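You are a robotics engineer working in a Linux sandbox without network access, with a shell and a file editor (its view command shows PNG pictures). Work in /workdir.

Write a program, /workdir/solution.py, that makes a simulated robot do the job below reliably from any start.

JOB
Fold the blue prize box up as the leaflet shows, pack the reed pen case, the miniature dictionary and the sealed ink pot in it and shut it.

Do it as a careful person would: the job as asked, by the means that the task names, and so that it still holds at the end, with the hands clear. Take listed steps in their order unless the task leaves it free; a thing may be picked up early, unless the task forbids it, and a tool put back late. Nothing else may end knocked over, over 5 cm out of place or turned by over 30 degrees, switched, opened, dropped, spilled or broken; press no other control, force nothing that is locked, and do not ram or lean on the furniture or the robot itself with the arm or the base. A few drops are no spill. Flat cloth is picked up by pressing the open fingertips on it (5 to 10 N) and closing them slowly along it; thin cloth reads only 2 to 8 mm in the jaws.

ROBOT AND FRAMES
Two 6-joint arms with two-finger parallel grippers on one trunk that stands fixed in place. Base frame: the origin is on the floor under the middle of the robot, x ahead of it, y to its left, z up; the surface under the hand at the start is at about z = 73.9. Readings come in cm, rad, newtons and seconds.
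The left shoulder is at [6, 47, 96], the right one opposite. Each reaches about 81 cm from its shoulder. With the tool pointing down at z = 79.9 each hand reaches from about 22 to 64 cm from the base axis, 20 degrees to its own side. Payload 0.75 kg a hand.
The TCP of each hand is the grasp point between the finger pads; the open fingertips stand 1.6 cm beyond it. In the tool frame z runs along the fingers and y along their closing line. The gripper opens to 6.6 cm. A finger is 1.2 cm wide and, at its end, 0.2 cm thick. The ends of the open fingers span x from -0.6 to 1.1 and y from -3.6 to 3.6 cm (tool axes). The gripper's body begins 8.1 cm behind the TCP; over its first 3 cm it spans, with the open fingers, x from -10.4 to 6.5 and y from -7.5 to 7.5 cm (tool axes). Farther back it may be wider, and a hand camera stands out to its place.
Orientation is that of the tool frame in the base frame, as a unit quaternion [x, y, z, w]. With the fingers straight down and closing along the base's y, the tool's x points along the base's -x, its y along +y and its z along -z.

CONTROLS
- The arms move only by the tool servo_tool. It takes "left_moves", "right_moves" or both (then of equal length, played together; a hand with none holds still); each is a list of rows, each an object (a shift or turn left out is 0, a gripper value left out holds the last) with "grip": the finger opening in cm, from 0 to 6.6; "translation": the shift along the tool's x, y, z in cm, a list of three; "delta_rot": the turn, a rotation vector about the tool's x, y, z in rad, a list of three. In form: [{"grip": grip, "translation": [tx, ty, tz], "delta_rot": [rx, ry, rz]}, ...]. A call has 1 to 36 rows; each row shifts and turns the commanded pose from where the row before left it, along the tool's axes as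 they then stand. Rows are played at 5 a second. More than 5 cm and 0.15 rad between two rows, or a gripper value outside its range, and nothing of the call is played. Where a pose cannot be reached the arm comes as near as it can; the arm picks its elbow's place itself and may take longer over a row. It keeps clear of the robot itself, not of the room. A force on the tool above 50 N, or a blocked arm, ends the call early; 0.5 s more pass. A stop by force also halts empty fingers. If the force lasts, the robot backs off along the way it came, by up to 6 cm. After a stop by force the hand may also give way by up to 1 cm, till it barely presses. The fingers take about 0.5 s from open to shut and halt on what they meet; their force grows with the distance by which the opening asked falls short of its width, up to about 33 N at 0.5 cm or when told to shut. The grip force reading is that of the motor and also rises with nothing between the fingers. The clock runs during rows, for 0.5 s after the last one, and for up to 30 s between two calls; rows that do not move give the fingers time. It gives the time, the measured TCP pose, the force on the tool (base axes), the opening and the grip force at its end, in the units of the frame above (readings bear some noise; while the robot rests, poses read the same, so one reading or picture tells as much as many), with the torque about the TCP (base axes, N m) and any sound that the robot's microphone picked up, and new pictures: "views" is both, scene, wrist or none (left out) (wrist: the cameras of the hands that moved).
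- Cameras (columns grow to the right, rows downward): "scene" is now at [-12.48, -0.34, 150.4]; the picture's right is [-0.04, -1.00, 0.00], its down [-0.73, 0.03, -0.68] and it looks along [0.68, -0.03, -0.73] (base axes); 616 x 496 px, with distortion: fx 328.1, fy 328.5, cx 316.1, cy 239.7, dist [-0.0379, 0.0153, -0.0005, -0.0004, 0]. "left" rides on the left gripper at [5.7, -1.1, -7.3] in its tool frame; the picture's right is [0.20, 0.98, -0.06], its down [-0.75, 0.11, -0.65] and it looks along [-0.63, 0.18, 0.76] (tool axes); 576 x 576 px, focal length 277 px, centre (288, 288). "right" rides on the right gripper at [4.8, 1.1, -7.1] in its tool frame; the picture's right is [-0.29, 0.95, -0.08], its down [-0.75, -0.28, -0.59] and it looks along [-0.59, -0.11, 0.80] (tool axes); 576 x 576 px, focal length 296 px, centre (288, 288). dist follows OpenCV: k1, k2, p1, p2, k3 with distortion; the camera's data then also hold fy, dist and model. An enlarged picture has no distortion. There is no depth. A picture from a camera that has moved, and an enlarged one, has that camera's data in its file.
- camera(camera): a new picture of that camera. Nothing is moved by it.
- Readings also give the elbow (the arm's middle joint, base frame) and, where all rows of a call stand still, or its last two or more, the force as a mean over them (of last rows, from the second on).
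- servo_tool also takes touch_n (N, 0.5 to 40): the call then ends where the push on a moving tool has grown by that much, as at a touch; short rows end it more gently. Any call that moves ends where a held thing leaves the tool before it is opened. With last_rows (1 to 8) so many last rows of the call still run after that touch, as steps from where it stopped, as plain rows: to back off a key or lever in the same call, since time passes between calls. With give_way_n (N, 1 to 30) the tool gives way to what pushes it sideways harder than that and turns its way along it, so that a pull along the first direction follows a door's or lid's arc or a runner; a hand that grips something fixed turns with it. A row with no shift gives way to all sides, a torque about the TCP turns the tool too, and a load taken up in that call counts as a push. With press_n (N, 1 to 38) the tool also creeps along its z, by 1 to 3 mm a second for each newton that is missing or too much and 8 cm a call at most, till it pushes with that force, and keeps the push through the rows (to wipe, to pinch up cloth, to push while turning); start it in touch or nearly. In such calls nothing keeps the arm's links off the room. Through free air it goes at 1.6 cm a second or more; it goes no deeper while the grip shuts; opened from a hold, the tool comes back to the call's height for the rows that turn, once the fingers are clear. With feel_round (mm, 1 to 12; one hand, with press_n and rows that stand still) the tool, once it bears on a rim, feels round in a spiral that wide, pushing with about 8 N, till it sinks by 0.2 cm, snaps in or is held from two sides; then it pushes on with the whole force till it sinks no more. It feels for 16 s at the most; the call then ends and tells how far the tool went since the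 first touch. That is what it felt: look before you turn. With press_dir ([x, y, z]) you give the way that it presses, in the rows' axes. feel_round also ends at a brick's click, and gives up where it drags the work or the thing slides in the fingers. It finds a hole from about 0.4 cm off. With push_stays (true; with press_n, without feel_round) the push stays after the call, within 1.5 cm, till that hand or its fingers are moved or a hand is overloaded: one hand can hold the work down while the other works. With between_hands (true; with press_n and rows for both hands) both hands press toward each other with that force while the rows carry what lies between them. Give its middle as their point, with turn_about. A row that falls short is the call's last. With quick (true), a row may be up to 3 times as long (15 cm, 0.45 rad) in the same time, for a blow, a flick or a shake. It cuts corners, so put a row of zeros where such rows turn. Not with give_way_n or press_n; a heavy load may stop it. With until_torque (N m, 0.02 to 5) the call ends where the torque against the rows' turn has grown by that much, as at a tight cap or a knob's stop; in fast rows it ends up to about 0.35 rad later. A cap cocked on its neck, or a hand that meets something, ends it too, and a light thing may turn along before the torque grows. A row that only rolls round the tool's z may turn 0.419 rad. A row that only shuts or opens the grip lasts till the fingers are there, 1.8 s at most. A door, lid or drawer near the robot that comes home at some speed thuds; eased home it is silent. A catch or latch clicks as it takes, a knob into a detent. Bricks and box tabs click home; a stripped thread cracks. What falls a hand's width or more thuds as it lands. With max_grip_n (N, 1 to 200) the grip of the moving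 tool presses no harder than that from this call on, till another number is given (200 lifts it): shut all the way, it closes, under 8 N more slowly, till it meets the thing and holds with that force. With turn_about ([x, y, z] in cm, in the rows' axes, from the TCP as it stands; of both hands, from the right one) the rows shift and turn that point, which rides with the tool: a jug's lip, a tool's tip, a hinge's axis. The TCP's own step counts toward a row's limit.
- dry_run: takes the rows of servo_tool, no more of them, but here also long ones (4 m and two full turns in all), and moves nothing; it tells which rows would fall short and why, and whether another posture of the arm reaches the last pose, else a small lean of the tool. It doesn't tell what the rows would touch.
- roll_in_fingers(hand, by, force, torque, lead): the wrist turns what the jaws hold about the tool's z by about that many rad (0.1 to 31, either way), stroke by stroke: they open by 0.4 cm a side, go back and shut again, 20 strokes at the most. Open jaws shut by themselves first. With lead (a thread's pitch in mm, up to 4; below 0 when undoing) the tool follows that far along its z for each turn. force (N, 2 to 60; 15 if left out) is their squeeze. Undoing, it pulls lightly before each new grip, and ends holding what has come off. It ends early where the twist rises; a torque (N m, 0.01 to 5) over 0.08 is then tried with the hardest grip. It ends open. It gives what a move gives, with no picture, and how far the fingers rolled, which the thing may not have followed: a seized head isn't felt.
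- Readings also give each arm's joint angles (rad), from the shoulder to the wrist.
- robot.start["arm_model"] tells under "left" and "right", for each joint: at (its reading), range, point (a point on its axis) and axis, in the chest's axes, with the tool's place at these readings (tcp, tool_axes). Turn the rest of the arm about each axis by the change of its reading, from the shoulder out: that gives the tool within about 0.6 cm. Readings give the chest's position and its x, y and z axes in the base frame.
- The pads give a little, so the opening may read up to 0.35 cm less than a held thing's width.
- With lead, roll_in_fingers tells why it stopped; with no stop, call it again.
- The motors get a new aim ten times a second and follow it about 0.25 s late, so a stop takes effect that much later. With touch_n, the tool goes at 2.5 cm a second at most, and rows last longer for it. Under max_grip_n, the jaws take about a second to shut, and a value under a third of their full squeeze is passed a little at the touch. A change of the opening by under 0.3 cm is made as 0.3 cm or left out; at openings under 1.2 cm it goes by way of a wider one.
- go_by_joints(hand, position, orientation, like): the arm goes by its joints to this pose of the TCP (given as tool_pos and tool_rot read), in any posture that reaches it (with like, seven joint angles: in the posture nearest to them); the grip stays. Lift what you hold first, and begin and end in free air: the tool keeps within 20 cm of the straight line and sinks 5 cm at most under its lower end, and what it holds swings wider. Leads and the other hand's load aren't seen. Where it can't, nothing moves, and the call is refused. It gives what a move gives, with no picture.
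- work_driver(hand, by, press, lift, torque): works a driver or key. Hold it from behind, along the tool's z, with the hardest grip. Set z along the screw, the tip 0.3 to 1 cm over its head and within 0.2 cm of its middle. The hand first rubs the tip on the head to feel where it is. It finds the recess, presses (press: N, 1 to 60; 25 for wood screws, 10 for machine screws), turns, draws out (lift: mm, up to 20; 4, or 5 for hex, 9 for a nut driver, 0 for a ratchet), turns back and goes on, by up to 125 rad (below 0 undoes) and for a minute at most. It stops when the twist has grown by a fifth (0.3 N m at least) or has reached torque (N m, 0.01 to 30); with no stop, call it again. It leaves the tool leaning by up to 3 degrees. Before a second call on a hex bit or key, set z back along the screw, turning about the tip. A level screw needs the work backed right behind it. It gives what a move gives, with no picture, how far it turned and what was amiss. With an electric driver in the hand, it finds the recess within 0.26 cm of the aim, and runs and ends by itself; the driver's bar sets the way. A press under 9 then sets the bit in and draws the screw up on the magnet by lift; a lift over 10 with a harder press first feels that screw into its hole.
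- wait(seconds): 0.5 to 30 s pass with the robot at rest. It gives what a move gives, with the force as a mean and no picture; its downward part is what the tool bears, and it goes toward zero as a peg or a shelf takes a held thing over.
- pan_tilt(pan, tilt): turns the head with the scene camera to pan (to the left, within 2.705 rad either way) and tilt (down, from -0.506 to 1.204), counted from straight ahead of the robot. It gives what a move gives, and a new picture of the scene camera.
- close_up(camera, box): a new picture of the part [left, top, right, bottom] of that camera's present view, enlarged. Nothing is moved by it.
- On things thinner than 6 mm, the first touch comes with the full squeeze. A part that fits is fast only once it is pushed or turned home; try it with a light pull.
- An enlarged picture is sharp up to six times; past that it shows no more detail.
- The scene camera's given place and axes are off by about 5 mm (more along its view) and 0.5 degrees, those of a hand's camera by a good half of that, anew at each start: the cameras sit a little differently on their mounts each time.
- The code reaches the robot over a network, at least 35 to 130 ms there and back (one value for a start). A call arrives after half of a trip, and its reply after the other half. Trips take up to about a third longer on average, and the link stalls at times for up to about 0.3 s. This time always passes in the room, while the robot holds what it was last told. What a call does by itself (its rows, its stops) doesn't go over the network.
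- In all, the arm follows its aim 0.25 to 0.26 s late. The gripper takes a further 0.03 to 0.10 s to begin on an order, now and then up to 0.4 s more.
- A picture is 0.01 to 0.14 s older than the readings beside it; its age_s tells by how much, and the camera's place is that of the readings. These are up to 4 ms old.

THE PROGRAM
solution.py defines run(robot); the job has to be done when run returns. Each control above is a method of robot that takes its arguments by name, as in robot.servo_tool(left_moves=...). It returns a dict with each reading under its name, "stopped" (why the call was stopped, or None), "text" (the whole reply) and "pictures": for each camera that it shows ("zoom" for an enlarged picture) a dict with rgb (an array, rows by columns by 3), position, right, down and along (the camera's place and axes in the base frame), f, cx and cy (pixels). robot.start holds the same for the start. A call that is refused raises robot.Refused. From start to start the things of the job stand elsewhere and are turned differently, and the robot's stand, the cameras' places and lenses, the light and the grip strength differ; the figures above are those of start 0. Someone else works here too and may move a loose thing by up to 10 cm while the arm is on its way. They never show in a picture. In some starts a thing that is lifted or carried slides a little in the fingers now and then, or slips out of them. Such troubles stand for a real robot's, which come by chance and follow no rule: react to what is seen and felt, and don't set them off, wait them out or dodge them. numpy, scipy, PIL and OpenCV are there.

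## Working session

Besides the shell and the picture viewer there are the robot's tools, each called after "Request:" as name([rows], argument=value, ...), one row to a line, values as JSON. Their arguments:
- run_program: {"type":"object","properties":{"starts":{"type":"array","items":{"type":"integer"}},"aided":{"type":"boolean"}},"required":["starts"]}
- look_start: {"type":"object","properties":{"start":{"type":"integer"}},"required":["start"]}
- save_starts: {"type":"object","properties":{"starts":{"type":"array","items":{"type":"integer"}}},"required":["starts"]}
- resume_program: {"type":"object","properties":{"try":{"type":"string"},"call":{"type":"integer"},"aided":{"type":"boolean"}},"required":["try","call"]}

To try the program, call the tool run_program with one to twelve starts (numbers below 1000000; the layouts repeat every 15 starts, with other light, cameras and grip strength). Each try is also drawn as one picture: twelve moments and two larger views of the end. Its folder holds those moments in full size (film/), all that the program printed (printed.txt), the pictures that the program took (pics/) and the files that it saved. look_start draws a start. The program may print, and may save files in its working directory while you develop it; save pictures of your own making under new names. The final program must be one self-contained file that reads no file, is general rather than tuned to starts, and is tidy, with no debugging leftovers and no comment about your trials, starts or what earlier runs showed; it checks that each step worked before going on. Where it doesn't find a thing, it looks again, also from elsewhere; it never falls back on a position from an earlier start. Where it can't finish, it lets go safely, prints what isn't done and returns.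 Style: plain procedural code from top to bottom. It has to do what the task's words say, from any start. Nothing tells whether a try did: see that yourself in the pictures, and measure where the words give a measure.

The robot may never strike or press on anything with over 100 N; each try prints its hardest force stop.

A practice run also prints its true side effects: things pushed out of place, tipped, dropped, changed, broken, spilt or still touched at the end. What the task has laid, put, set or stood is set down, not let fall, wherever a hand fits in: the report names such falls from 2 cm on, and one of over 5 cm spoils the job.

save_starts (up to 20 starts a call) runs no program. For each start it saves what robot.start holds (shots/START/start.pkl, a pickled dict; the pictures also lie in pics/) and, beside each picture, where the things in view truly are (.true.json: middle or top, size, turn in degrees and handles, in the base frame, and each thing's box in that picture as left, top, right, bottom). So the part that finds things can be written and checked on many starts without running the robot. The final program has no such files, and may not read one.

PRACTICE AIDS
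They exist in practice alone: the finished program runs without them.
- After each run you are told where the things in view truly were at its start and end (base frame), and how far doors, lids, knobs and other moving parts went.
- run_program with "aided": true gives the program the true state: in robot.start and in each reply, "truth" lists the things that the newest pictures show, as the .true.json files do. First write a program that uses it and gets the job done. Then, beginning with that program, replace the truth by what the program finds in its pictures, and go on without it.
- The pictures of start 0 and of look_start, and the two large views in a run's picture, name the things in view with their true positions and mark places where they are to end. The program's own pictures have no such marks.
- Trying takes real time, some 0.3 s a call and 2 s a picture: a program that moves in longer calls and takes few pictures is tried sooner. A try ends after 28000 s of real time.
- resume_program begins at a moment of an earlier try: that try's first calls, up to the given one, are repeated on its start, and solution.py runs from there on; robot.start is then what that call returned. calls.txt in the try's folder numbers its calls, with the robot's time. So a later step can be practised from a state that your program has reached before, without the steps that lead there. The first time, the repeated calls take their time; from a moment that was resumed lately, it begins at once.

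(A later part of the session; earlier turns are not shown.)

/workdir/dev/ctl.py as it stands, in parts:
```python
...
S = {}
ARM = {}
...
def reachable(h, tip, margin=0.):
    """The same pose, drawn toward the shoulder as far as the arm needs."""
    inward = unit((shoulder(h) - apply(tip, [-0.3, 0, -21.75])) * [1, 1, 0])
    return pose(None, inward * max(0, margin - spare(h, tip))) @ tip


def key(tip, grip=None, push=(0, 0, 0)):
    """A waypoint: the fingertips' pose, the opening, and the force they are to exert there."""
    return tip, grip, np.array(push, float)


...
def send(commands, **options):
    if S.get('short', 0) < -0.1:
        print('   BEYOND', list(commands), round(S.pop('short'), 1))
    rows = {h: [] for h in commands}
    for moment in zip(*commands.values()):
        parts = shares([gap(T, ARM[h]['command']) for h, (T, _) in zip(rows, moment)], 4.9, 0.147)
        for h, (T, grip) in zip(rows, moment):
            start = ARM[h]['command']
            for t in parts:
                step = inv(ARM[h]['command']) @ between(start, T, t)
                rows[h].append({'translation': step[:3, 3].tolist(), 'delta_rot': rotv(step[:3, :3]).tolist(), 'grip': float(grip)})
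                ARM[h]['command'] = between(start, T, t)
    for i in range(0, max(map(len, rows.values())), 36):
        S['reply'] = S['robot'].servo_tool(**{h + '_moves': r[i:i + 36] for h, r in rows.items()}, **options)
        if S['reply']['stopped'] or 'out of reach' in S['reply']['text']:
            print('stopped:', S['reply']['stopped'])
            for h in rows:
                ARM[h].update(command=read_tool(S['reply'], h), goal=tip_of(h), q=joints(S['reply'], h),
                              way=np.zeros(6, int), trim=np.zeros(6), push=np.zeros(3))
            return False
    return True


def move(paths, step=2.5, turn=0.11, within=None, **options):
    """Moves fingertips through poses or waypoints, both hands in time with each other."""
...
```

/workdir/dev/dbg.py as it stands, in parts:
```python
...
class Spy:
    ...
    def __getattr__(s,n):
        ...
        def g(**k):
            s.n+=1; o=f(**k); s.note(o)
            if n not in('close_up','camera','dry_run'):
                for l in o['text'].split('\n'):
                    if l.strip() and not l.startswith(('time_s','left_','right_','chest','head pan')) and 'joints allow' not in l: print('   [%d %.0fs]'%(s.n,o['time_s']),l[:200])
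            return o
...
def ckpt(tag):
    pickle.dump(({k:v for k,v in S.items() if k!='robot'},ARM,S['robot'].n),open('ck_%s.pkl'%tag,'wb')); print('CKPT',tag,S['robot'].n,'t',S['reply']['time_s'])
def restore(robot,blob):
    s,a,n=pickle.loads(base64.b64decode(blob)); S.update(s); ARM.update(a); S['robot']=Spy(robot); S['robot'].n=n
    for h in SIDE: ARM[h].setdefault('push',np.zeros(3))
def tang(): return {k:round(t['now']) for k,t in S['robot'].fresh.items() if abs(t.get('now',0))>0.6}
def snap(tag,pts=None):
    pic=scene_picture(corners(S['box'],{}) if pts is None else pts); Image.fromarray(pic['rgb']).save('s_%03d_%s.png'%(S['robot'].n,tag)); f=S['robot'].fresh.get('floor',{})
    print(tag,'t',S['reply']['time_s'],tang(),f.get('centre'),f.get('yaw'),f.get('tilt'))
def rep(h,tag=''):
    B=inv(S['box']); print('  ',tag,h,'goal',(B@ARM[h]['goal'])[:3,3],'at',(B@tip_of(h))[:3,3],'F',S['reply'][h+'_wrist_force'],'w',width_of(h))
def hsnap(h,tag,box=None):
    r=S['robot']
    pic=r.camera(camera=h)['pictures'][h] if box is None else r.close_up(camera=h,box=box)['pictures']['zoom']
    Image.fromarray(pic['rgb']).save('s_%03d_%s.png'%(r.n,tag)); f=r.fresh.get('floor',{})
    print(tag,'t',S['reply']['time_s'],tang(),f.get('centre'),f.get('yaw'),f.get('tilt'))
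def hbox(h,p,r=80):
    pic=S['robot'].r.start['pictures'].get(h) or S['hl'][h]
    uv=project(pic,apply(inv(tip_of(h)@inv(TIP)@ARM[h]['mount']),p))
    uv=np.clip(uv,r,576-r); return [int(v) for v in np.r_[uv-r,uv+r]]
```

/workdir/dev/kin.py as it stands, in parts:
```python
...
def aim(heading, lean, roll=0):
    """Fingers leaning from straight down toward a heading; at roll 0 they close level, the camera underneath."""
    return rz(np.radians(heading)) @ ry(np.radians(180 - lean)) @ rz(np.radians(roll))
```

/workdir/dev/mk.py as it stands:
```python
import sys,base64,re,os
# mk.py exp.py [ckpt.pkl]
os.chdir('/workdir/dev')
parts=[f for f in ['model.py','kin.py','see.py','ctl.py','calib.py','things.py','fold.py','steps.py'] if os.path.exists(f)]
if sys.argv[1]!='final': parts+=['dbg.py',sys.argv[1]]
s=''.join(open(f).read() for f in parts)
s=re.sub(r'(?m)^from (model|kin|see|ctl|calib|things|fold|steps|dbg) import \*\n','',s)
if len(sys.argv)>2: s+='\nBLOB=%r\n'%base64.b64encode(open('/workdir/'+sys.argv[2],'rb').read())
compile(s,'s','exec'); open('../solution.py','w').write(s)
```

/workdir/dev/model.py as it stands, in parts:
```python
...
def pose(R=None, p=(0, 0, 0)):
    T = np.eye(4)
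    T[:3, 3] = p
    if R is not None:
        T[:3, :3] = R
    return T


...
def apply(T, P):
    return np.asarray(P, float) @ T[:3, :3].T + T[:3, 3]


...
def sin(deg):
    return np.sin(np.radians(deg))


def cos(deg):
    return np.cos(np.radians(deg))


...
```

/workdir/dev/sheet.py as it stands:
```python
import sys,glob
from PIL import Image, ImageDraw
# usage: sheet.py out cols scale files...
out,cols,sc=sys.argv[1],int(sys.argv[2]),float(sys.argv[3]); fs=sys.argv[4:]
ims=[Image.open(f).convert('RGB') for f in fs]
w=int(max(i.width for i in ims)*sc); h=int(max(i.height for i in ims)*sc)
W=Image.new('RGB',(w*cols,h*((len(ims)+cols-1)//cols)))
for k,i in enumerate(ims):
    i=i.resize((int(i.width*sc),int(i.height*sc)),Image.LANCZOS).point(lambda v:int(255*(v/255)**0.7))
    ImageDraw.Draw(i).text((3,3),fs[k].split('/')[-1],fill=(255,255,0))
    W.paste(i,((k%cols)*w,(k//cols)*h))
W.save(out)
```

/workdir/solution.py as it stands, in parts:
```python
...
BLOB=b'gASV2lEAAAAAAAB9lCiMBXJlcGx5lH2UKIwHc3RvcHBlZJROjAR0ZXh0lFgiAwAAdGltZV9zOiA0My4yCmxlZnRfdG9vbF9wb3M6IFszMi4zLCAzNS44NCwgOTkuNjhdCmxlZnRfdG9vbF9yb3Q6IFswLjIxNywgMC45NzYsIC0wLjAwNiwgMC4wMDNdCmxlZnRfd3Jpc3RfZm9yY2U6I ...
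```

```bash
cd /workdir; head -42 runs/014_start6/printed.txt | grep -v "stops so far"| cut -c1-220; python3 dev/sheet.py view/a.png 3 0.65 $(ls runs/014_start6/s_*.png | head -6)
```

```text
[-1.92 -0.33  0.02 -0.    0.   -0.02] 380 0.8482142857142857
    left goal [0.  2.  0.3] at [-0.13  1.94  0.53] F [4.6, -3.6, 13.0] w 0.0
   [42 68s] right hand out of reach, approached as far as the arm can: row 11 (row 11: the arm can't take that pose from this posture; short by 1.0 cm and 0.052 rad)
stopped: None
    right goal [-13.72  -9.98   8.15] at [-13.72  -9.98   8.15] F [1.6, -0.2, 2.0] w 0.0
under t 68.3 {} [38.4, -6.7, 74.6] 3.0 0
   [44 72s] stopped in row 13 (right hand): the force on the tool passed its limit at 61 N (the readings are from after the stop); the commanded pose is now the measured one
stopped: stopped in row 13 (right hand): the force on the tool passed its limit at 61 N (the readings are from after the stop); the commanded pose is now the measured one
    right goal [-11.27  -3.67   0.13] at [-11.27  -3.67   0.13] F [1.2, 5.8, -0.1] w 0.0
under t 71.7 {'near_fe': 1, 'near': -9, 'far': 1, 'near_be': 1} [38.4, -6.7, 74.7] 3.0 0
   [46 74s] stopped in row 4 (right hand): the force on the tool passed its limit at 50 N (the readings are from after the stop); the commanded pose is now the measured one
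stopped: stopped in row 4 (right hand): the force on the tool passed its limit at 50 N (the readings are from after the stop); the commanded pose is now the measured one
    right goal [-11.21  -3.55   0.04] at [-11.21  -3.55   0.04] F [-3.7, -2.3, 7.9] w 0.0
up t 73.9 {'near': -13, 'near_fe': 2, 'far': 1, 'near_be': 1} [38.3, -6.7, 74.7] 3.0 1
    right goal [-10.9  -3.   -0.5] at [-11.21  -3.51  -0.02] F [-14.5, -20.1, 23.8] w 0.0
up t 75.1 {'near': -17, 'near_fe': 2, 'far': 1, 'near_be': 1} [38.3, -6.7, 74.8] 3.0 1
    right goal [-10.7  -3.    0.5] at [-10.99  -3.67   0.49] F [0.4, 0.4, -6.3] w 0.0
up t 76.7 {'near_fe': 1, 'near': -6, 'far': 1, 'near_be': 1} [38.4, -6.7, 74.7] 3.0 0
    right goal [-10.5  -3.    1.5] at [-10.67  -3.58   1.57] F [-0.7, 2.0, -5.6] w 0.0
up t 78.1 {'near_fe': 1, 'near': -6, 'far': 1, 'near_be': 1} [38.4, -6.7, 74.7] 3.0 0
   [54 79s] right hand out of reach, approached as far as the arm can: row 1 (row 1: the arm would meet the robot's body; short by 1.4 cm and 0.0 rad)
stopped: None
free t 79.1 {'near': -6, 'near_fe': 1, 'far': 1, 'near_be': 1} [38.4, -6.7, 74.7] 3.0 0
CKPT a 55 t 79.1
   [56 80s] right hand out of reach, approached as far as the arm can: row 1 (row 1: the arm would meet the robot's body; short by 1.2 cm and 0.017 rad)
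stopped: None
    right goal [-11.27  -3.42   1.75] at [-11.27  -3.42   1.75] F [4.3, 3.5, -5.0] w 0.0
hold45 t 80.2 {'near': -6, 'near_fe': 1, 'far': 1, 'near_be': 1} [38.4, -6.7, 74.7] 3.0 0
   [58 81s] right hand out of reach, approached as far as the arm can: row 2 (row 2: the arm would meet the robot's body; short by 1.4 cm and 0.017 rad)
stopped: None
free t 81.4 {'near': -6, 'near_fe': 1, 'far': 1, 'near_be': 1} [38.4, -6.7, 74.7] 3.0 0
wait t 92.2 {'near': -6, 'near_fe': 1, 'far': 1, 'near_be': 1} [38.4, -6.7, 74.7] 3.0 0
   [62 93s] right hand out of reach, approached as far as the arm can: row 1 (row 1: the arm would meet the robot's body; short by 1.3 cm and 0.017 rad)
```

View /workdir/view/a.png

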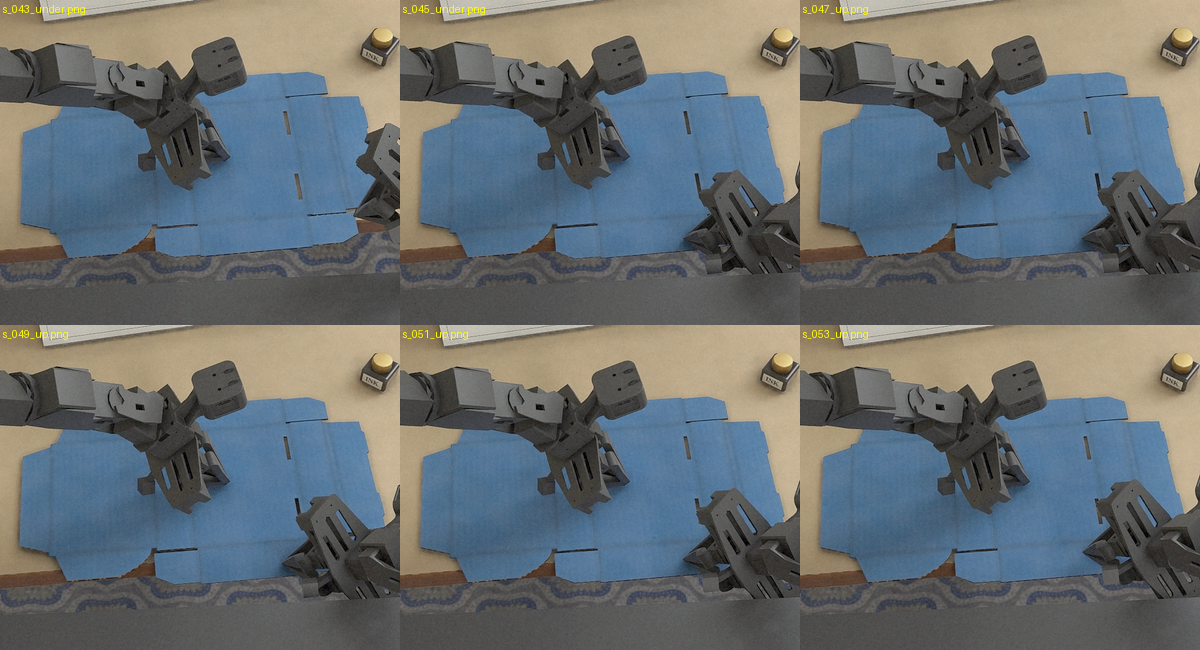

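```bash
cd /workdir/dev; python3 - <<'E'
s=open('ctl.py').read()
s=s.replace("""            print('stopped:', S['reply']['stopped'])
""","""            print('stopped:', S['reply']['stopped'])
            if S.get('strict'):
                raise SystemExit
""")
open('ctl.py','w').write(s)
s=open('dbg.py').read()
s=s.replace("'joints allow' not in l","'joints allow' not in l and 'stops so far' not in l").replace("S['robot'].n=n\n","S['robot'].n=n; S['strict']=1\n")
s=s.replace("{k:round(t['now']) for k,t in S['robot'].fresh.items() if abs(t.get('now',0))>0.6}","' '.join('%s=%.0f'%(k,t['now']) for k,t in sorted(S['robot'].fresh.items()) if abs(t.get('now',0))>0.6)")
open('dbg.py','w').write(s)
E
cat > e4.py <<'E'
def run(robot):
    restore(robot,BLOB); B=S['box']
    # inner finger (at +y) stands at (-u, z)
    def P(lean,u,z,w): return B@pose(aim(0,lean,90),(-u,-3,z))@pose(None,(0,-w/2,0))
    move({'right':[P(14,7.3,4,6.6)],'left':[reachable('left',B@pose(aim(-80,30,0),(-10,12,5)),1)]},within=0.3)
    move({'right':[P(14,7.3,1.2,6.6)]},within=0.15); bx=hbox('left',apply(B,(-11,-3,1)),70)
    move({'right':[key(P(14,7.1,0.15,6.6),push=(0,0,-14))]},step=0.3); rep('right'); hsnap('left','down',bx)
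    for part in (((14,6.2),(14,5.9),(14,5.6)),((11,5.6),(8,5.3)),((5,5.3),(2,5.0)),((-3,5.0),(-8,4.7)),((-15,4.4),(-25,4.1))):
        move({'right':[key(P(l,min(7.1+(6.6-w)*.7,8.2),.15,w),w,push=(0,0,-16)) for l,w in part]}); rep('right'); print(S['reply']['right_grasp_force']); hsnap('left','roll',bx)
    move({'right':[key(P(-25,8.2,3,4.1))]}); hsnap('left','free',bx); ckpt('a')
E
python3 mk.py e4.py runs/013_start6/ck_cal.pkl
```

```text
(no output)
```

Request:
resume_program(try="runs/013_start6", call=31, aided=true)

```text
start 6: the program ran to its end; ended at 62 s after 17 calls; force stops 0; side effects: prize is still touched; prize left side is still touched; picture: runs/015_start6/film.png
truly, at the start (base frame, cm): blue prize box middle [40.3, -6.4, 74.6], turned 4.0 degrees; reed pen case middle [40.1, 31.8, 75.5], turned 10.0 degrees; blue prize box inside top [40.3, -6.2, 74.7], turned 4.0 degrees; miniature dictionary middle [50.1, -36.1, 75.8], turned -127.0 degrees; sealed ink pot middle [54.5, -25.7, 76.2], turned -128.0 degrees; blue prize box lid middle [39.2, 10.7, 74.6], turned to -0.0 degrees (shut 90.0, open 0.0); blue prize box back wall middle [39.7, 2.4, 74.6], turned to -0.0 degrees (shut 90.0, open 0.0); blue prize box left lid wing middle [29.4, 10.3, 74.6], turned to 0.0 degrees (shut 90.0, open 0.0); blue prize box left back ear middle [29.0, 1.6, 74.6], turned to 0.0 degrees (shut 90.0, open 0.0); blue prize box inner wall middle [41.3, -20.1, 74.6], turned to 0.0 degrees (shut 90.0, open 0.0); blue prize box lid flap middle [38.6, 18.5, 74.6], turned to 0.0 degrees (shut 90.0, open 0.0); blue prize box wall top middle [41.1, -17.7, 74.6], turned to -0.0 degrees (shut 90.0, open 0.0); blue prize box left side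 middle [29.6, -7.1, 74.6], turned to 0.0 degrees (shut 90.0, open 0.0); blue prize box right lid wing middle [48.9, 11.6, 74.6], turned to 0.0 degrees (shut 90.0, open 0.0); blue prize box front wall middle [40.9, -15.2, 74.6], turned to -0.0 degrees (shut 90.0, open 0.0); blue prize box right back ear middle [50.5, 3.1, 74.6], turned to 0.0 degrees (shut 90.0, open 0.0)
truly, at the end (base frame, cm): blue prize box middle [40.9, -5.9, 76.2], turned 4.0 degrees; reed pen case middle [40.1, 31.8, 75.5], turned 10.0 degrees; blue prize box inside top [40.9, -5.8, 76.4], turned 4.0 degrees; miniature dictionary middle [50.1, -36.1, 75.8], turned -127.0 degrees; sealed ink pot middle [54.5, -25.7, 76.2], turned -128.0 degrees; blue prize box left back ear middle [30.2, 2.2, 78.9], turned to 0.0 degrees (shut 90.0, open 0.0); blue prize box left side middle [30.8, -6.6, 78.9], turned to 36.5 degrees (shut 90.0, open 0.0); blue prize box left front ear middle [31.3, -15.6, 78.9], turned to -0.0 degrees (shut 90.0, open 0.0); blue prize box left lid wing middle [30.1, 10.8, 77.5], turned to 0.0 degrees (shut 90.0, open 0.0); blue prize box front wall middle [41.4, -14.7, 76.2], turned to 0.0 degrees (shut 90.0, open 0.0); blue prize box back wall middle [40.3, 2.9, 76.2], turned to -0.2 degrees (shut 90.0, open 0.0); blue prize box wall top middle [41.6, -17.2, 76.2], turned to -0.0 degrees (shut 90.0, open 0.0); blue prize box lid middle [39.8, 11.2, 76.2], turned to -0.0 degrees (shut 90.0, open 0.0); blue prize box inner wall middle [41.7, -19.7, 76.2], turned to -0.0 degrees (shut 90.0, open 0.0); blue prize box lid flap middle [39.3, 19.0, 76.1], turned to 0.0 degrees (shut 90.0, open 0.0); blue prize box right side middle [51.6, -5.3, 74.8], turned to 1.1 degrees (shut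 90.0, open 0.0)
truly, parts that move: blue prize box lid turns from 90 (shut) to 0 (open) degrees: -0 at the start, -0 to -0 on the way, -0 at the end; blue prize box back wall turns from 90 (shut) to 0 (open) degrees: -0 at the start, -0.2 to -0 on the way, -0.2 at the end; blue prize box left lid wing turns from 90 (shut) to 0 (open) degrees: 0 at the start, 0 to 0 on the way, 0 at the end; blue prize box left back ear turns from 90 (shut) to 0 (open) degrees: 0 at the start, 0 to 0 on the way, 0 at the end; blue prize box inner wall turns from 90 (shut) to 0 (open) degrees: 0 at the start, 0 to 0 on the way, -0 at the end; blue prize box lid flap turns from 90 (shut) to 0 (open) degrees: 0 at the start, 0 to 0 on the way, 0 at the end; blue prize box wall top turns from 90 (shut) to 0 (open) degrees: -0 at the start, -0 to -0 on the way, -0 at the end; blue prize box left side turns from 90 (shut) to 0 (open) degrees: 0 at the start, 0 to 44.9 on the way, 36.5 at the end
    right goal [-10.3   -3.    -0.65] at [-10.42  -3.68  -0.68] F [-5.6, -1.4, 19.3] w 6.59
down t 52.3  [40.3, -6.4, 74.6] 4.0 0
    right goal [-10.52  -3.    -0.53] at [-10.38  -3.77  -0.57] F [5.7, 2.1, 8.3] w 5.72
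3.3
roll t 53.7  [40.1, -6.5, 74.6] 4.0 0
    right goal [-10.63  -3.    -0.22] at [-10.41  -3.78  -0.24] F [-3.9, -9.4, 19.5] w 5.51
6.1
roll t 55.5 near=7 [40.0, -6.5, 74.6] 4.0 0
    right goal [-10.7   -3.     0.06] at [-10.4   -3.72   0.04] F [-4.7, -10.1, 19.8] w 5.36
12.3
roll t 57.2 near=16 [40.0, -6.5, 74.6] 4.0 0
    right goal [-10.53  -3.     0.48] at [-10.42  -3.57   0.47] F [-9.4, -12.2, 21.8] w 4.57
7.4
roll t 59.0 near=28 [40.2, -6.4, 74.6] 4.0 0
    right goal [-10.06  -3.     1.02] at [-9.91 -3.05  1.1 ] F [-12.1, -13.0, 26.2] w 4.21
4.9
roll t 60.7 near=45 [40.7, -6.0, 74.6] 4.0 0
free t 61.9 far=1 near=36 [40.9, -5.9, 76.2] 4.0 8
CKPT a 48 t 61.9
```

```bash
cd /workdir; python3 dev/sheet.py view/a.png 4 0.5 runs/015_start6/s_*.png; cd dev; cat > e5.py <<'E'
def run(robot):
    restore(robot,BLOB); B=S['box']=pose(None,(.6,.45,0))@S['box']
    def P(lean,u,z,w): return B@pose(aim(0,lean,90),(-u,-3,z))@pose(None,(0,-w/2,0))
    move({'right':[key(P(-20,8.2,.6,4.1)),key(P(-10,7.2,.8,6.6),6.6),key(P(0,7.2,7,6.6),6.6)]}); snap('free')
    L=lambda p:B@pose(aim(-110,38,0),p)
    move({'left':[key(L((3,2,7)),0),L((3,2,2))]},within=0.2)
    move({'left':[L((3,2,0.6)),key(L((3,2,0.4)),push=(0,0,-12))]},step=0.4); rep('left')
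    P=lambda u,z:key(B@pose(aim(60,30,150),(-u,-3,z)),0)
    print(P(0,0)[0][:3,:3])
    move({'right':[P(13.5,7),P(13.5,1.2)]}); ckpt('a')
    pts=apply(B,[[-14,-13,0],[0,13,6]])
    for a in (70,90,110,130,150):
        way=[P(12.3,1.2)]+[P(8.65+3.2*cos(b)+.6*sin(b),3.2*sin(b)-.6*cos(b)) for b in range(35,a+1,5)]
        move({'right':way},step=1); rep('right'); snap('hold%d'%a,pts)
        move({'right':way[::-3]+[P(13.5,1.2)]},step=1); snap('free',pts); S['reply']=S['robot'].wait(seconds=10); snap('wait',pts)
    S['reply']=S['robot'].wait(seconds=30); snap('wait',pts)
E
python3 mk.py e5.py runs/015_start6/ck_a.pkl
```

```text
(no output)
```

View /workdir/view/a.png

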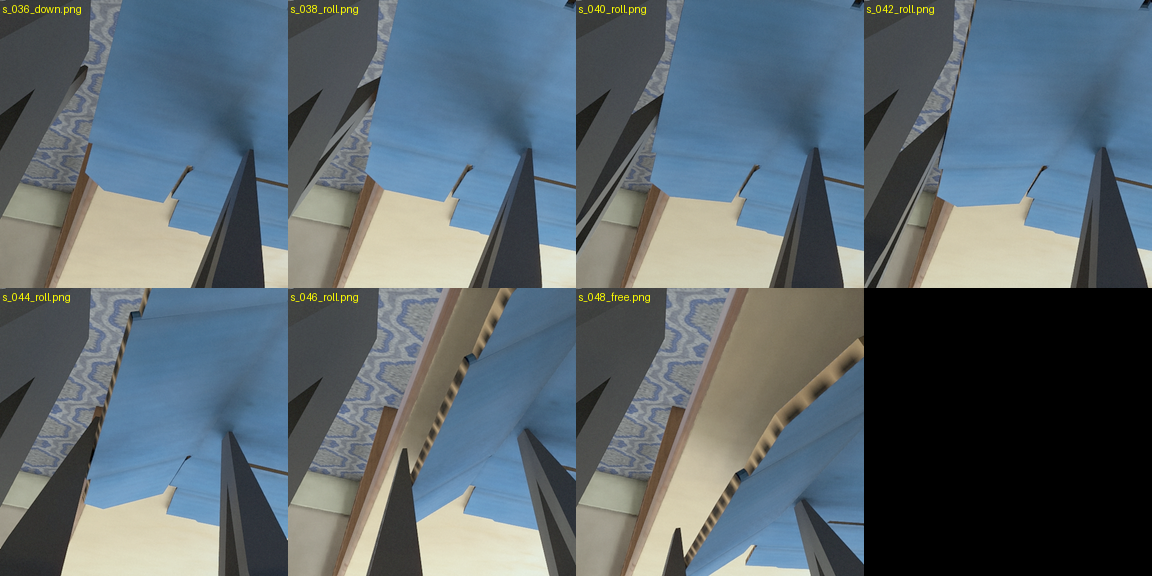

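Request:
resume_program(try="runs/015_start6", call=48, aided=true)

```text
start 6: the program ran to its end; ended at 192 s after 39 calls; force stops 0; side effects: prize is still touched; picture: runs/016_start6/film.png
truly, at the start (base frame, cm): blue prize box middle [40.3, -6.4, 74.6], turned 4.0 degrees; reed pen case middle [40.1, 31.8, 75.5], turned 10.0 degrees; blue prize box inside top [40.3, -6.2, 74.7], turned 4.0 degrees; miniature dictionary middle [50.1, -36.1, 75.8], turned -127.0 degrees; sealed ink pot middle [54.5, -25.7, 76.2], turned -128.0 degrees; blue prize box lid middle [39.2, 10.7, 74.6], turned to -0.0 degrees (shut 90.0, open 0.0); blue prize box back wall middle [39.7, 2.4, 74.6], turned to -0.0 degrees (shut 90.0, open 0.0); blue prize box left lid wing middle [29.4, 10.3, 74.6], turned to 0.0 degrees (shut 90.0, open 0.0); blue prize box left back ear middle [29.0, 1.6, 74.6], turned to 0.0 degrees (shut 90.0, open 0.0); blue prize box inner wall middle [41.3, -20.1, 74.6], turned to 0.0 degrees (shut 90.0, open 0.0); blue prize box lid flap middle [38.6, 18.5, 74.6], turned to 0.0 degrees (shut 90.0, open 0.0); blue prize box wall top middle [41.1, -17.7, 74.6], turned to -0.0 degrees (shut 90.0, open 0.0); blue prize box left side middle [29.6, -7.1, 74.6], turned to 0.0 degrees (shut 90.0, open 0.0); blue prize box right lid wing middle [48.9, 11.6, 74.6], turned to 0.0 degrees (shut 90.0, open 0.0); blue prize box front wall middle [40.9, -15.2, 74.6], turned to -0.0 degrees (shut 90.0, open 0.0); blue prize box right back ear middle [50.5, 3.1, 74.6], turned to 0.0 degrees (shut 90.0, open 0.0)
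truly, at the end (base frame, cm): blue prize box middle [42.4, -4.7, 74.6], turned 4.0 degrees; reed pen case middle [40.1, 31.8, 75.5], turned 10.0 degrees; blue prize box inside top [42.3, -4.6, 74.7], turned 4.0 degrees; miniature dictionary middle [50.1, -36.1, 75.8], turned -127.0 degrees; sealed ink pot middle [54.5, -25.7, 76.2], turned -128.0 degrees; blue prize box left front ear middle [33.3, -14.5, 76.4], turned to -0.1 degrees (shut 90.0, open 0.0); blue prize box left side middle [32.6, -5.5, 76.4], turned to 57.3 degrees (shut 90.0, open 0.0); blue prize box back wall middle [41.7, 4.1, 74.6], turned to 0.0 degrees (shut 90.0, open 0.0); blue prize box right side middle [53.1, -3.9, 74.6], turned to 1.1 degrees (shut 90.0, open 0.0); blue prize box right back ear middle [52.5, 4.8, 74.6], turned to 0.0 degrees (shut 90.0, open 0.0); blue prize box front wall middle [43.0, -13.5, 74.6], turned to 0.0 degrees (shut 90.0, open 0.0); blue prize box wall top middle [43.2, -16.0, 74.6], turned to -0.0 degrees (shut 90.0, open 0.0); blue prize box right front ear middle [53.8, -12.9, 74.6], turned to 0.0 degrees (shut 90.0, open 0.0); blue prize box left back ear middle [31.9, 3.3, 76.4], turned to -0.1 degrees (shut 90.0, open 0.0); blue prize box lid middle [41.1, 12.4, 74.6], turned to -0.0 degrees (shut 90.0, open 0.0); blue prize box inner wall middle [43.4, -18.4, 74.6], turned to -0.0 degrees (shut 90.0, open 0.0)
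truly, parts that move: blue prize box lid turns from 90 (shut) to 0 (open) degrees: -0 at the start, -0 to 0.1 on the way, -0 at the end; blue prize box back wall turns from 90 (shut) to 0 (open) degrees: -0 at the start, -0.2 to -0 on the way, 0 at the end; blue prize box left lid wing turns from 90 (shut) to 0 (open) degrees: 0 at the start, 0 to 0.1 on the way, 0.1 at the end; blue prize box left back ear turns from 90 (shut) to 0 (open) degrees: 0 at the start, -0.1 to 0 on the way, -0.1 at the end; blue prize box inner wall turns from 90 (shut) to 0 (open) degrees: 0 at the start, 0 to 0 on the way, -0 at the end; blue prize box lid flap turns from 90 (shut) to 0 (open) degrees: 0 at the start, 0 to 0 on the way, -0 at the end; blue prize box wall top turns from 90 (shut) to 0 (open) degrees: -0 at the start, -0 to -0 on the way, -0 at the end; blue prize box left side turns from 90 (shut) to 0 (open) degrees: 0 at the start, 0 to 113.2 on the way, 57.3 at the end
free t 64.0 near=19 [41.5, -5.5, 74.6] 4.0 0
    left goal [3.  2.  0.4] at [3.1  2.05 0.56] F [0.7, -1.8, 15.9] w 0.0
[[-0.13  0.97  0.22]
 [ 0.89  0.02  0.45]
 [ 0.43  0.25 -0.87]]
CKPT a 55 t 72.1
    right goal [-10.31  -3.     2.8 ] at [-11.28  -2.87   2.51] F [-12.4, -4.5, 0.5] w 0.0
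hold70 t 74.7 far=1 near=41 [41.7, -5.2, 74.6] 5.0 0
free t 76.7 far=1 near=20 [41.7, -5.1, 74.6] 5.0 0
wait t 87.5 far=1 near=20 [41.7, -5.1, 74.6] 5.0 0
    right goal [-9.25 -3.    3.2 ] at [-10.44  -2.81   3.04] F [-18.7, -12.4, 12.3] w 0.0
hold90 t 91.2 far=1 near=50 [42.0, -4.9, 74.6] 5.0 0
free t 93.6 far=1 near=23 [42.1, -4.9, 74.6] 5.0 0
wait t 104.4 far=1 near=23 [42.1, -4.9, 74.6] 5.0 0
    right goal [-8.12 -3.    3.21] at [-8.33 -2.6   3.87] F [-9.1, -6.9, 11.5] w 0.0
hold110 t 108.8 far=1 near=78 [42.4, -4.6, 74.6] 4.0 0
free t 111.4 far=1 near=38 [42.4, -4.6, 74.6] 4.0 0
wait t 122.3 far=1 near=38 [42.4, -4.7, 74.6] 4.0 0
    right goal [-7.05 -3.    2.84] at [-7.04 -2.82  3.14] F [-7.1, -3.1, 5.8] w 0.0
hold130 t 127.5 far=1 near=98 [42.5, -4.6, 74.6] 4.0 0
free t 130.3 far=1 near=49 [42.5, -4.6, 74.6] 4.0 0
wait t 141.1 far=1 near=49 [42.4, -4.6, 74.6] 4.0 0
    right goal [-6.18 -3.    2.12] at [-6.43 -2.75  2.37] F [-8.4, -3.8, 6.9] w 0.0
hold150 t 147.2 far=1 near=113 [42.4, -4.6, 74.6] 4.0 0
free t 150.4 far=1 near=57 [42.4, -4.6, 74.6] 4.0 0
wait t 161.2 far=1 near=57 [42.4, -4.7, 74.6] 4.0 0
wait t 192.0 far=1 near=57 [42.4, -4.7, 74.6] 4.0 0
```

```bash
cd /workdir/dev; cat > e5.py <<'E'
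def run(robot):
    restore(robot,BLOB); B=S['box']=pose(None,(.8,.5,0))@S['box']
    P=lambda u,z:key(B@pose(aim(60,30,150),(-u,-1,z)),0)
    move({'left':[key(ARM['left']['goal'],push=(0,0,-20))]})
    pts=apply(B,[[-14,-13,0],[0,13,6]])
    for a in (135,150,165,180):
        way=[P(12.3,.8)]+[P(8.65+3.2*cos(b)+1.0*sin(b),3.2*sin(b)-.5*cos(b)) for b in range(30,a+1,5)]
        move({'right':[P(14,.8)]+way},step=1); rep('right'); snap('hold%d'%a,pts)
        if a==150: S['reply']=S['robot'].wait(seconds=15); snap('long',pts)
        move({'right':way[::-3]+[P(14,1.2)]},step=1); snap('free',pts)
    S['reply']=S['robot'].wait(seconds=30); snap('wait',pts)
E
python3 mk.py e5.py runs/016_start6/ck_a.pkl
```

```text
(no output)
```

Request:
resume_program(try="runs/016_start6", call=55, aided=true)

```text
start 6: the program ran to its end; ended at 160 s after 21 calls; force stops 0; side effects: prize is still touched; picture: runs/017_start6/film.png
truly, at the start (base frame, cm): blue prize box middle [40.3, -6.4, 74.6], turned 4.0 degrees; reed pen case middle [40.1, 31.8, 75.5], turned 10.0 degrees; blue prize box inside top [40.3, -6.2, 74.7], turned 4.0 degrees; miniature dictionary middle [50.1, -36.1, 75.8], turned -127.0 degrees; sealed ink pot middle [54.5, -25.7, 76.2], turned -128.0 degrees; blue prize box lid middle [39.2, 10.7, 74.6], turned to -0.0 degrees (shut 90.0, open 0.0); blue prize box back wall middle [39.7, 2.4, 74.6], turned to -0.0 degrees (shut 90.0, open 0.0); blue prize box left lid wing middle [29.4, 10.3, 74.6], turned to 0.0 degrees (shut 90.0, open 0.0); blue prize box left back ear middle [29.0, 1.6, 74.6], turned to 0.0 degrees (shut 90.0, open 0.0); blue prize box inner wall middle [41.3, -20.1, 74.6], turned to 0.0 degrees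 (shut 90.0, open 0.0); blue prize box lid flap middle [38.6, 18.5, 74.6], turned to 0.0 degrees (shut 90.0, open 0.0); blue prize box wall top middle [41.1, -17.7, 74.6], turned to -0.0 degrees (shut 90.0, open 0.0); blue prize box left side middle [29.6, -7.1, 74.6], turned to 0.0 degrees (shut 90.0, open 0.0); blue prize box right lid wing middle [48.9, 11.6, 74.6], turned to 0.0 degrees (shut 90.0, open 0.0); blue prize box front wall middle [40.9, -15.2, 74.6], turned to -0.0 degrees (shut 90.0, open 0.0); blue prize box right back ear middle [50.5, 3.1, 74.6], turned to 0.0 degrees (shut 90.0, open 0.0)
truly, at the end (base frame, cm): blue prize box middle [41.9, -4.9, 74.6], turned 3.0 degrees; reed pen case middle [40.1, 31.8, 75.5], turned 10.0 degrees; blue prize box inside top [41.9, -4.7, 74.7], turned 3.0 degrees; miniature dictionary middle [50.1, -36.1, 75.8], turned -127.0 degrees; sealed ink pot middle [54.5, -25.7, 76.2], turned -128.0 degrees; blue prize box left side middle [33.3, -5.3, 76.7], turned to 90.7 degrees (shut 90.0, open 0.0); blue prize box left front ear middle [32.0, -13.9, 76.7], turned to -38.2 degrees (shut 90.0, open 0.0); blue prize box back wall middle [41.4, 3.9, 74.6], turned to 0.1 degrees (shut 90.0, open 0.0); blue prize box right side middle [52.7, -4.3, 74.6], turned to 1.1 degrees (shut 90.0, open 0.0); blue prize box right back ear middle [52.2, 4.4, 74.6], turned to 0.0 degrees (shut 90.0, open 0.0); blue prize box front wall middle [42.3, -13.7, 74.6], turned to 0.1 degrees (shut 90.0, open 0.0); blue prize box left back ear middle [31.3, 2.8, 76.7], turned to -38.2 degrees (shut 90.0, open 0.0); blue prize box wall top middle [42.5, -16.2, 74.6], turned to -0.0 degrees (shut 90.0, open 0.0); blue prize box right front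 ear middle [53.1, -13.3, 74.6], turned to 0.1 degrees (shut 90.0, open 0.0); blue prize box lid middle [41.0, 12.2, 74.6], turned to -0.1 degrees (shut 90.0, open 0.0); blue prize box inner wall middle [42.6, -18.6, 74.6], turned to -0.0 degrees (shut 90.0, open 0.0)
truly, parts that move: blue prize box lid turns from 90 (shut) to 0 (open) degrees: -0 at the start, -0.1 to 0.1 on the way, -0.1 at the end; blue prize box back wall turns from 90 (shut) to 0 (open) degrees: -0 at the start, -0.2 to 0.1 on the way, 0.1 at the end; blue prize box left lid wing turns from 90 (shut) to 0 (open) degrees: 0 at the start, 0 to 0.1 on the way, 0.1 at the end; blue prize box left back ear turns from 90 (shut) to 0 (open) degrees: 0 at the start, -78.2 to 0 on the way, -38.2 at the end; blue prize box inner wall turns from 90 (shut) to 0 (open) degrees: 0 at the start, 0 to 0 on the way, -0 at the end; blue prize box lid flap turns from 90 (shut) to 0 (open) degrees: 0 at the start, 0 to 0 on the way, -0 at the end; blue prize box wall top turns from 90 (shut) to 0 (open) degrees: -0 at the start, -0 to -0 on the way, -0 at the end; blue prize box left side turns from 90 (shut) to 0 (open) degrees: 0 at the start, 0 to 160.9 on the way, 90.7 at the end
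    right goal [-7.09 -1.    2.62] at [-7.26 -0.9   2.76] F [-7.6, -4.1, 4.3] w 0.0
hold135 t 78.9 far=1 near=125 [41.7, -5.1, 74.6] 4.0 0
free t 81.9 far=1 near=64 [41.7, -5.1, 74.6] 4.0 0
    right goal [-6.38 -1.    2.03] at [-6.78 -0.95  2.13] F [-12.4, -9.6, 10.2] w 0.0
hold150 t 88.3 far=1 near=139 near_be=-8 near_fe=-8 [41.7, -5.1, 74.6] 4.0 0
long t 104.1 far=1 near=140 near_be=-12 near_fe=-12 [41.7, -5.1, 74.6] 4.0 0
free t 107.4 far=1 near=84 [41.7, -5.1, 74.6] 4.0 0
    right goal [-5.82 -1.    1.31] at [-6.27 -0.78  1.82] F [-17.8, -18.6, 19.8] w 0.0
hold165 t 114.6 far=1 near=149 near_be=-32 near_fe=-32 [41.8, -5.0, 74.6] 3.0 0
free t 118.0 far=1 near=86 near_be=-19 near_fe=-19 [41.8, -5.0, 74.6] 3.0 0
    right goal [-5.45 -1.    0.5 ] at [-5.88 -0.72  1.27] F [-20.0, -20.3, 24.7] w 0.0
hold180 t 125.6 far=1 near=161 near_be=-78 near_fe=-78 [41.9, -4.9, 74.6] 3.0 0
free t 129.4 far=1 near=91 near_be=-38 near_fe=-38 [41.9, -4.9, 74.6] 3.0 0
wait t 160.2 far=1 near=91 near_be=-38 near_fe=-38 [41.9, -4.9, 74.6] 3.0 0
```

```bash
cd /workdir/dev; cat > e5.py <<'E'
def run(robot):
    restore(robot,BLOB); B=S['box']=pose(None,(.8,.5,0))@S['box']
    P=lambda u,z:key(B@pose(aim(60,30,150),(-u,-1,z)),0)
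    move({'left':[key(ARM['left']['goal'],push=(0,0,-20))]})
    pts=apply(B,[[-14,-13,0],[0,13,6]]); a=138
    for t in (0,0,3,6,12,24,60,120):
        way=[P(12.3,.8)]+[P(8.65+3.2*cos(b)+1.0*sin(b),3.2*sin(b)-.5*cos(b)) for b in range(33,a+1,5)]
        move({'right':[P(14,.8)]+way},step=1)
        for k in range(0,t,30): S['reply']=S['robot'].wait(seconds=min(t,30))
        snap('hold%d'%t,pts); print(S['robot'].fresh['near']['now'])
        move({'right':way[::-3]+[P(14,1.2)]},step=1); snap('free',pts); print(S['robot'].fresh['near']['now'])
    S['reply']=S['robot'].wait(seconds=30); snap('wait',pts)
E
python3 mk.py e5.py runs/016_start6/ck_a.pkl
```

```text
(no output)
```

Request:
resume_program(try="runs/016_start6", call=55, aided=true)

```text
start 6: the program ran to its end; ended at 406 s after 45 calls; force stops 0; side effects: prize is still touched; picture: runs/018_start6/film.png
truly, at the start (base frame, cm): blue prize box middle [40.3, -6.4, 74.6], turned 4.0 degrees; reed pen case middle [40.1, 31.8, 75.5], turned 10.0 degrees; blue prize box inside top [40.3, -6.2, 74.7], turned 4.0 degrees; miniature dictionary middle [50.1, -36.1, 75.8], turned -127.0 degrees; sealed ink pot middle [54.5, -25.7, 76.2], turned -128.0 degrees; blue prize box lid middle [39.2, 10.7, 74.6], turned to -0.0 degrees (shut 90.0, open 0.0); blue prize box back wall middle [39.7, 2.4, 74.6], turned to -0.0 degrees (shut 90.0, open 0.0); blue prize box left lid wing middle [29.4, 10.3, 74.6], turned to 0.0 degrees (shut 90.0, open 0.0); blue prize box left back ear middle [29.0, 1.6, 74.6], turned to 0.0 degrees (shut 90.0, open 0.0); blue prize box inner wall middle [41.3, -20.1, 74.6], turned to 0.0 degrees (shut 90.0, open 0.0); blue prize box lid flap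 middle [38.6, 18.5, 74.6], turned to 0.0 degrees (shut 90.0, open 0.0); blue prize box wall top middle [41.1, -17.7, 74.6], turned to -0.0 degrees (shut 90.0, open 0.0); blue prize box left side middle [29.6, -7.1, 74.6], turned to 0.0 degrees (shut 90.0, open 0.0); blue prize box right lid wing middle [48.9, 11.6, 74.6], turned to 0.0 degrees (shut 90.0, open 0.0); blue prize box front wall middle [40.9, -15.2, 74.6], turned to -0.0 degrees (shut 90.0, open 0.0); blue prize box right back ear middle [50.5, 3.1, 74.6], turned to 0.0 degrees (shut 90.0, open 0.0)
truly, at the end (base frame, cm): blue prize box middle [41.7, -5.1, 74.6], turned 4.0 degrees; reed pen case middle [40.1, 31.8, 75.5], turned 10.0 degrees; blue prize box inside top [41.6, -5.0, 74.7], turned 4.0 degrees; miniature dictionary middle [50.1, -36.1, 75.8], turned -127.0 degrees; sealed ink pot middle [54.5, -25.7, 76.2], turned -128.0 degrees; blue prize box left side middle [32.5, -5.8, 76.7], turned to 76.8 degrees (shut 90.0, open 0.0); blue prize box back wall middle [41.1, 3.7, 74.6], turned to 0.0 degrees (shut 90.0, open 0.0); blue prize box left front ear middle [33.2, -14.8, 76.7], turned to -0.1 degrees (shut 90.0, open 0.0); blue prize box right side middle [52.4, -4.4, 74.6], turned to 1.0 degrees (shut 90.0, open 0.0); blue prize box right back ear middle [51.8, 4.3, 74.6], turned to 0.0 degrees (shut 90.0, open 0.0); blue prize box front wall middle [42.3, -13.9, 74.6], turned to 0.1 degrees (shut 90.0, open 0.0); blue prize box left back ear middle [31.9, 3.0, 76.7], turned to -0.0 degrees (shut 90.0, open 0.0); blue prize box wall top middle [42.4, -16.4, 74.6], turned to -0.0 degrees (shut 90.0, open 0.0); blue prize box right front ear middle [53.0, -13.4, 74.6], turned to 0.0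 degrees (shut 90.0, open 0.0); blue prize box lid middle [40.5, 12.0, 74.6], turned to -0.0 degrees (shut 90.0, open 0.0); blue prize box inner wall middle [42.6, -18.9, 74.6], turned to -0.0 degrees (shut 90.0, open 0.0)
truly, parts that move: blue prize box lid turns from 90 (shut) to 0 (open) degrees: -0 at the start, -0 to -0 on the way, -0 at the end; blue prize box back wall turns from 90 (shut) to 0 (open) degrees: -0 at the start, -0 to -0 on the way, 0 at the end; blue prize box left lid wing turns from 90 (shut) to 0 (open) degrees: 0 at the start, 0 to 0.1 on the way, 0.1 at the end; blue prize box left back ear turns from 90 (shut) to 0 (open) degrees: 0 at the start, -0.1 to 0 on the way, -0 at the end; blue prize box inner wall turns from 90 (shut) to 0 (open) degrees: 0 at the start, 0 to 0 on the way, -0 at the end; blue prize box lid flap turns from 90 (shut) to 0 (open) degrees: 0 at the start, 0 to 0 on the way, 0 at the end; blue prize box wall top turns from 90 (shut) to 0 (open) degrees: -0 at the start, -0 to -0 on the way, -0 at the end; blue prize box left side turns from 90 (shut) to 0 (open) degrees: 0 at the start, 0 to 129.7 on the way, 76.8 at the end
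hold0 t 78.9 far=1 near=128 [41.7, -5.1, 74.6] 4.0 0
127.9
free t 81.9 far=1 near=66 [41.7, -5.1, 74.6] 4.0 0
65.5
hold0 t 87.8 far=1 near=128 [41.7, -5.1, 74.6] 4.0 0
128.2
free t 90.8 far=1 near=69 [41.7, -5.1, 74.6] 4.0 0
69.2
hold3 t 100.2 far=1 near=128 [41.7, -5.1, 74.6] 4.0 0
128.0
free t 103.2 far=1 near=74 [41.7, -5.1, 74.6] 4.0 0
74.5
hold6 t 115.6 far=1 near=130 [41.7, -5.1, 74.6] 4.0 0
129.7
free t 118.9 far=1 near=77 [41.7, -5.1, 74.6] 4.0 0
76.9
hold12 t 137.3 far=1 near=128 [41.7, -5.1, 74.6] 4.0 0
128.3
free t 140.3 far=1 near=77 [41.7, -5.1, 74.6] 4.0 0
76.9
hold24 t 170.7 far=1 near=127 [41.7, -5.1, 74.6] 4.0 0
127.2
free t 173.7 far=1 near=77 [41.7, -5.1, 74.6] 4.0 0
76.9
hold60 t 240.7 far=1 near=128 [41.7, -5.1, 74.6] 4.0 0
127.6
free t 243.7 far=1 near=77 [41.7, -5.1, 74.6] 4.0 0
76.9
hold120 t 371.8 far=1 near=127 [41.7, -5.1, 74.6] 4.0 0
126.7
free t 374.8 far=1 near=77 [41.7, -5.1, 74.6] 4.0 0
76.9
wait t 405.6 far=1 near=77 [41.7, -5.1, 74.6] 4.0 0
```

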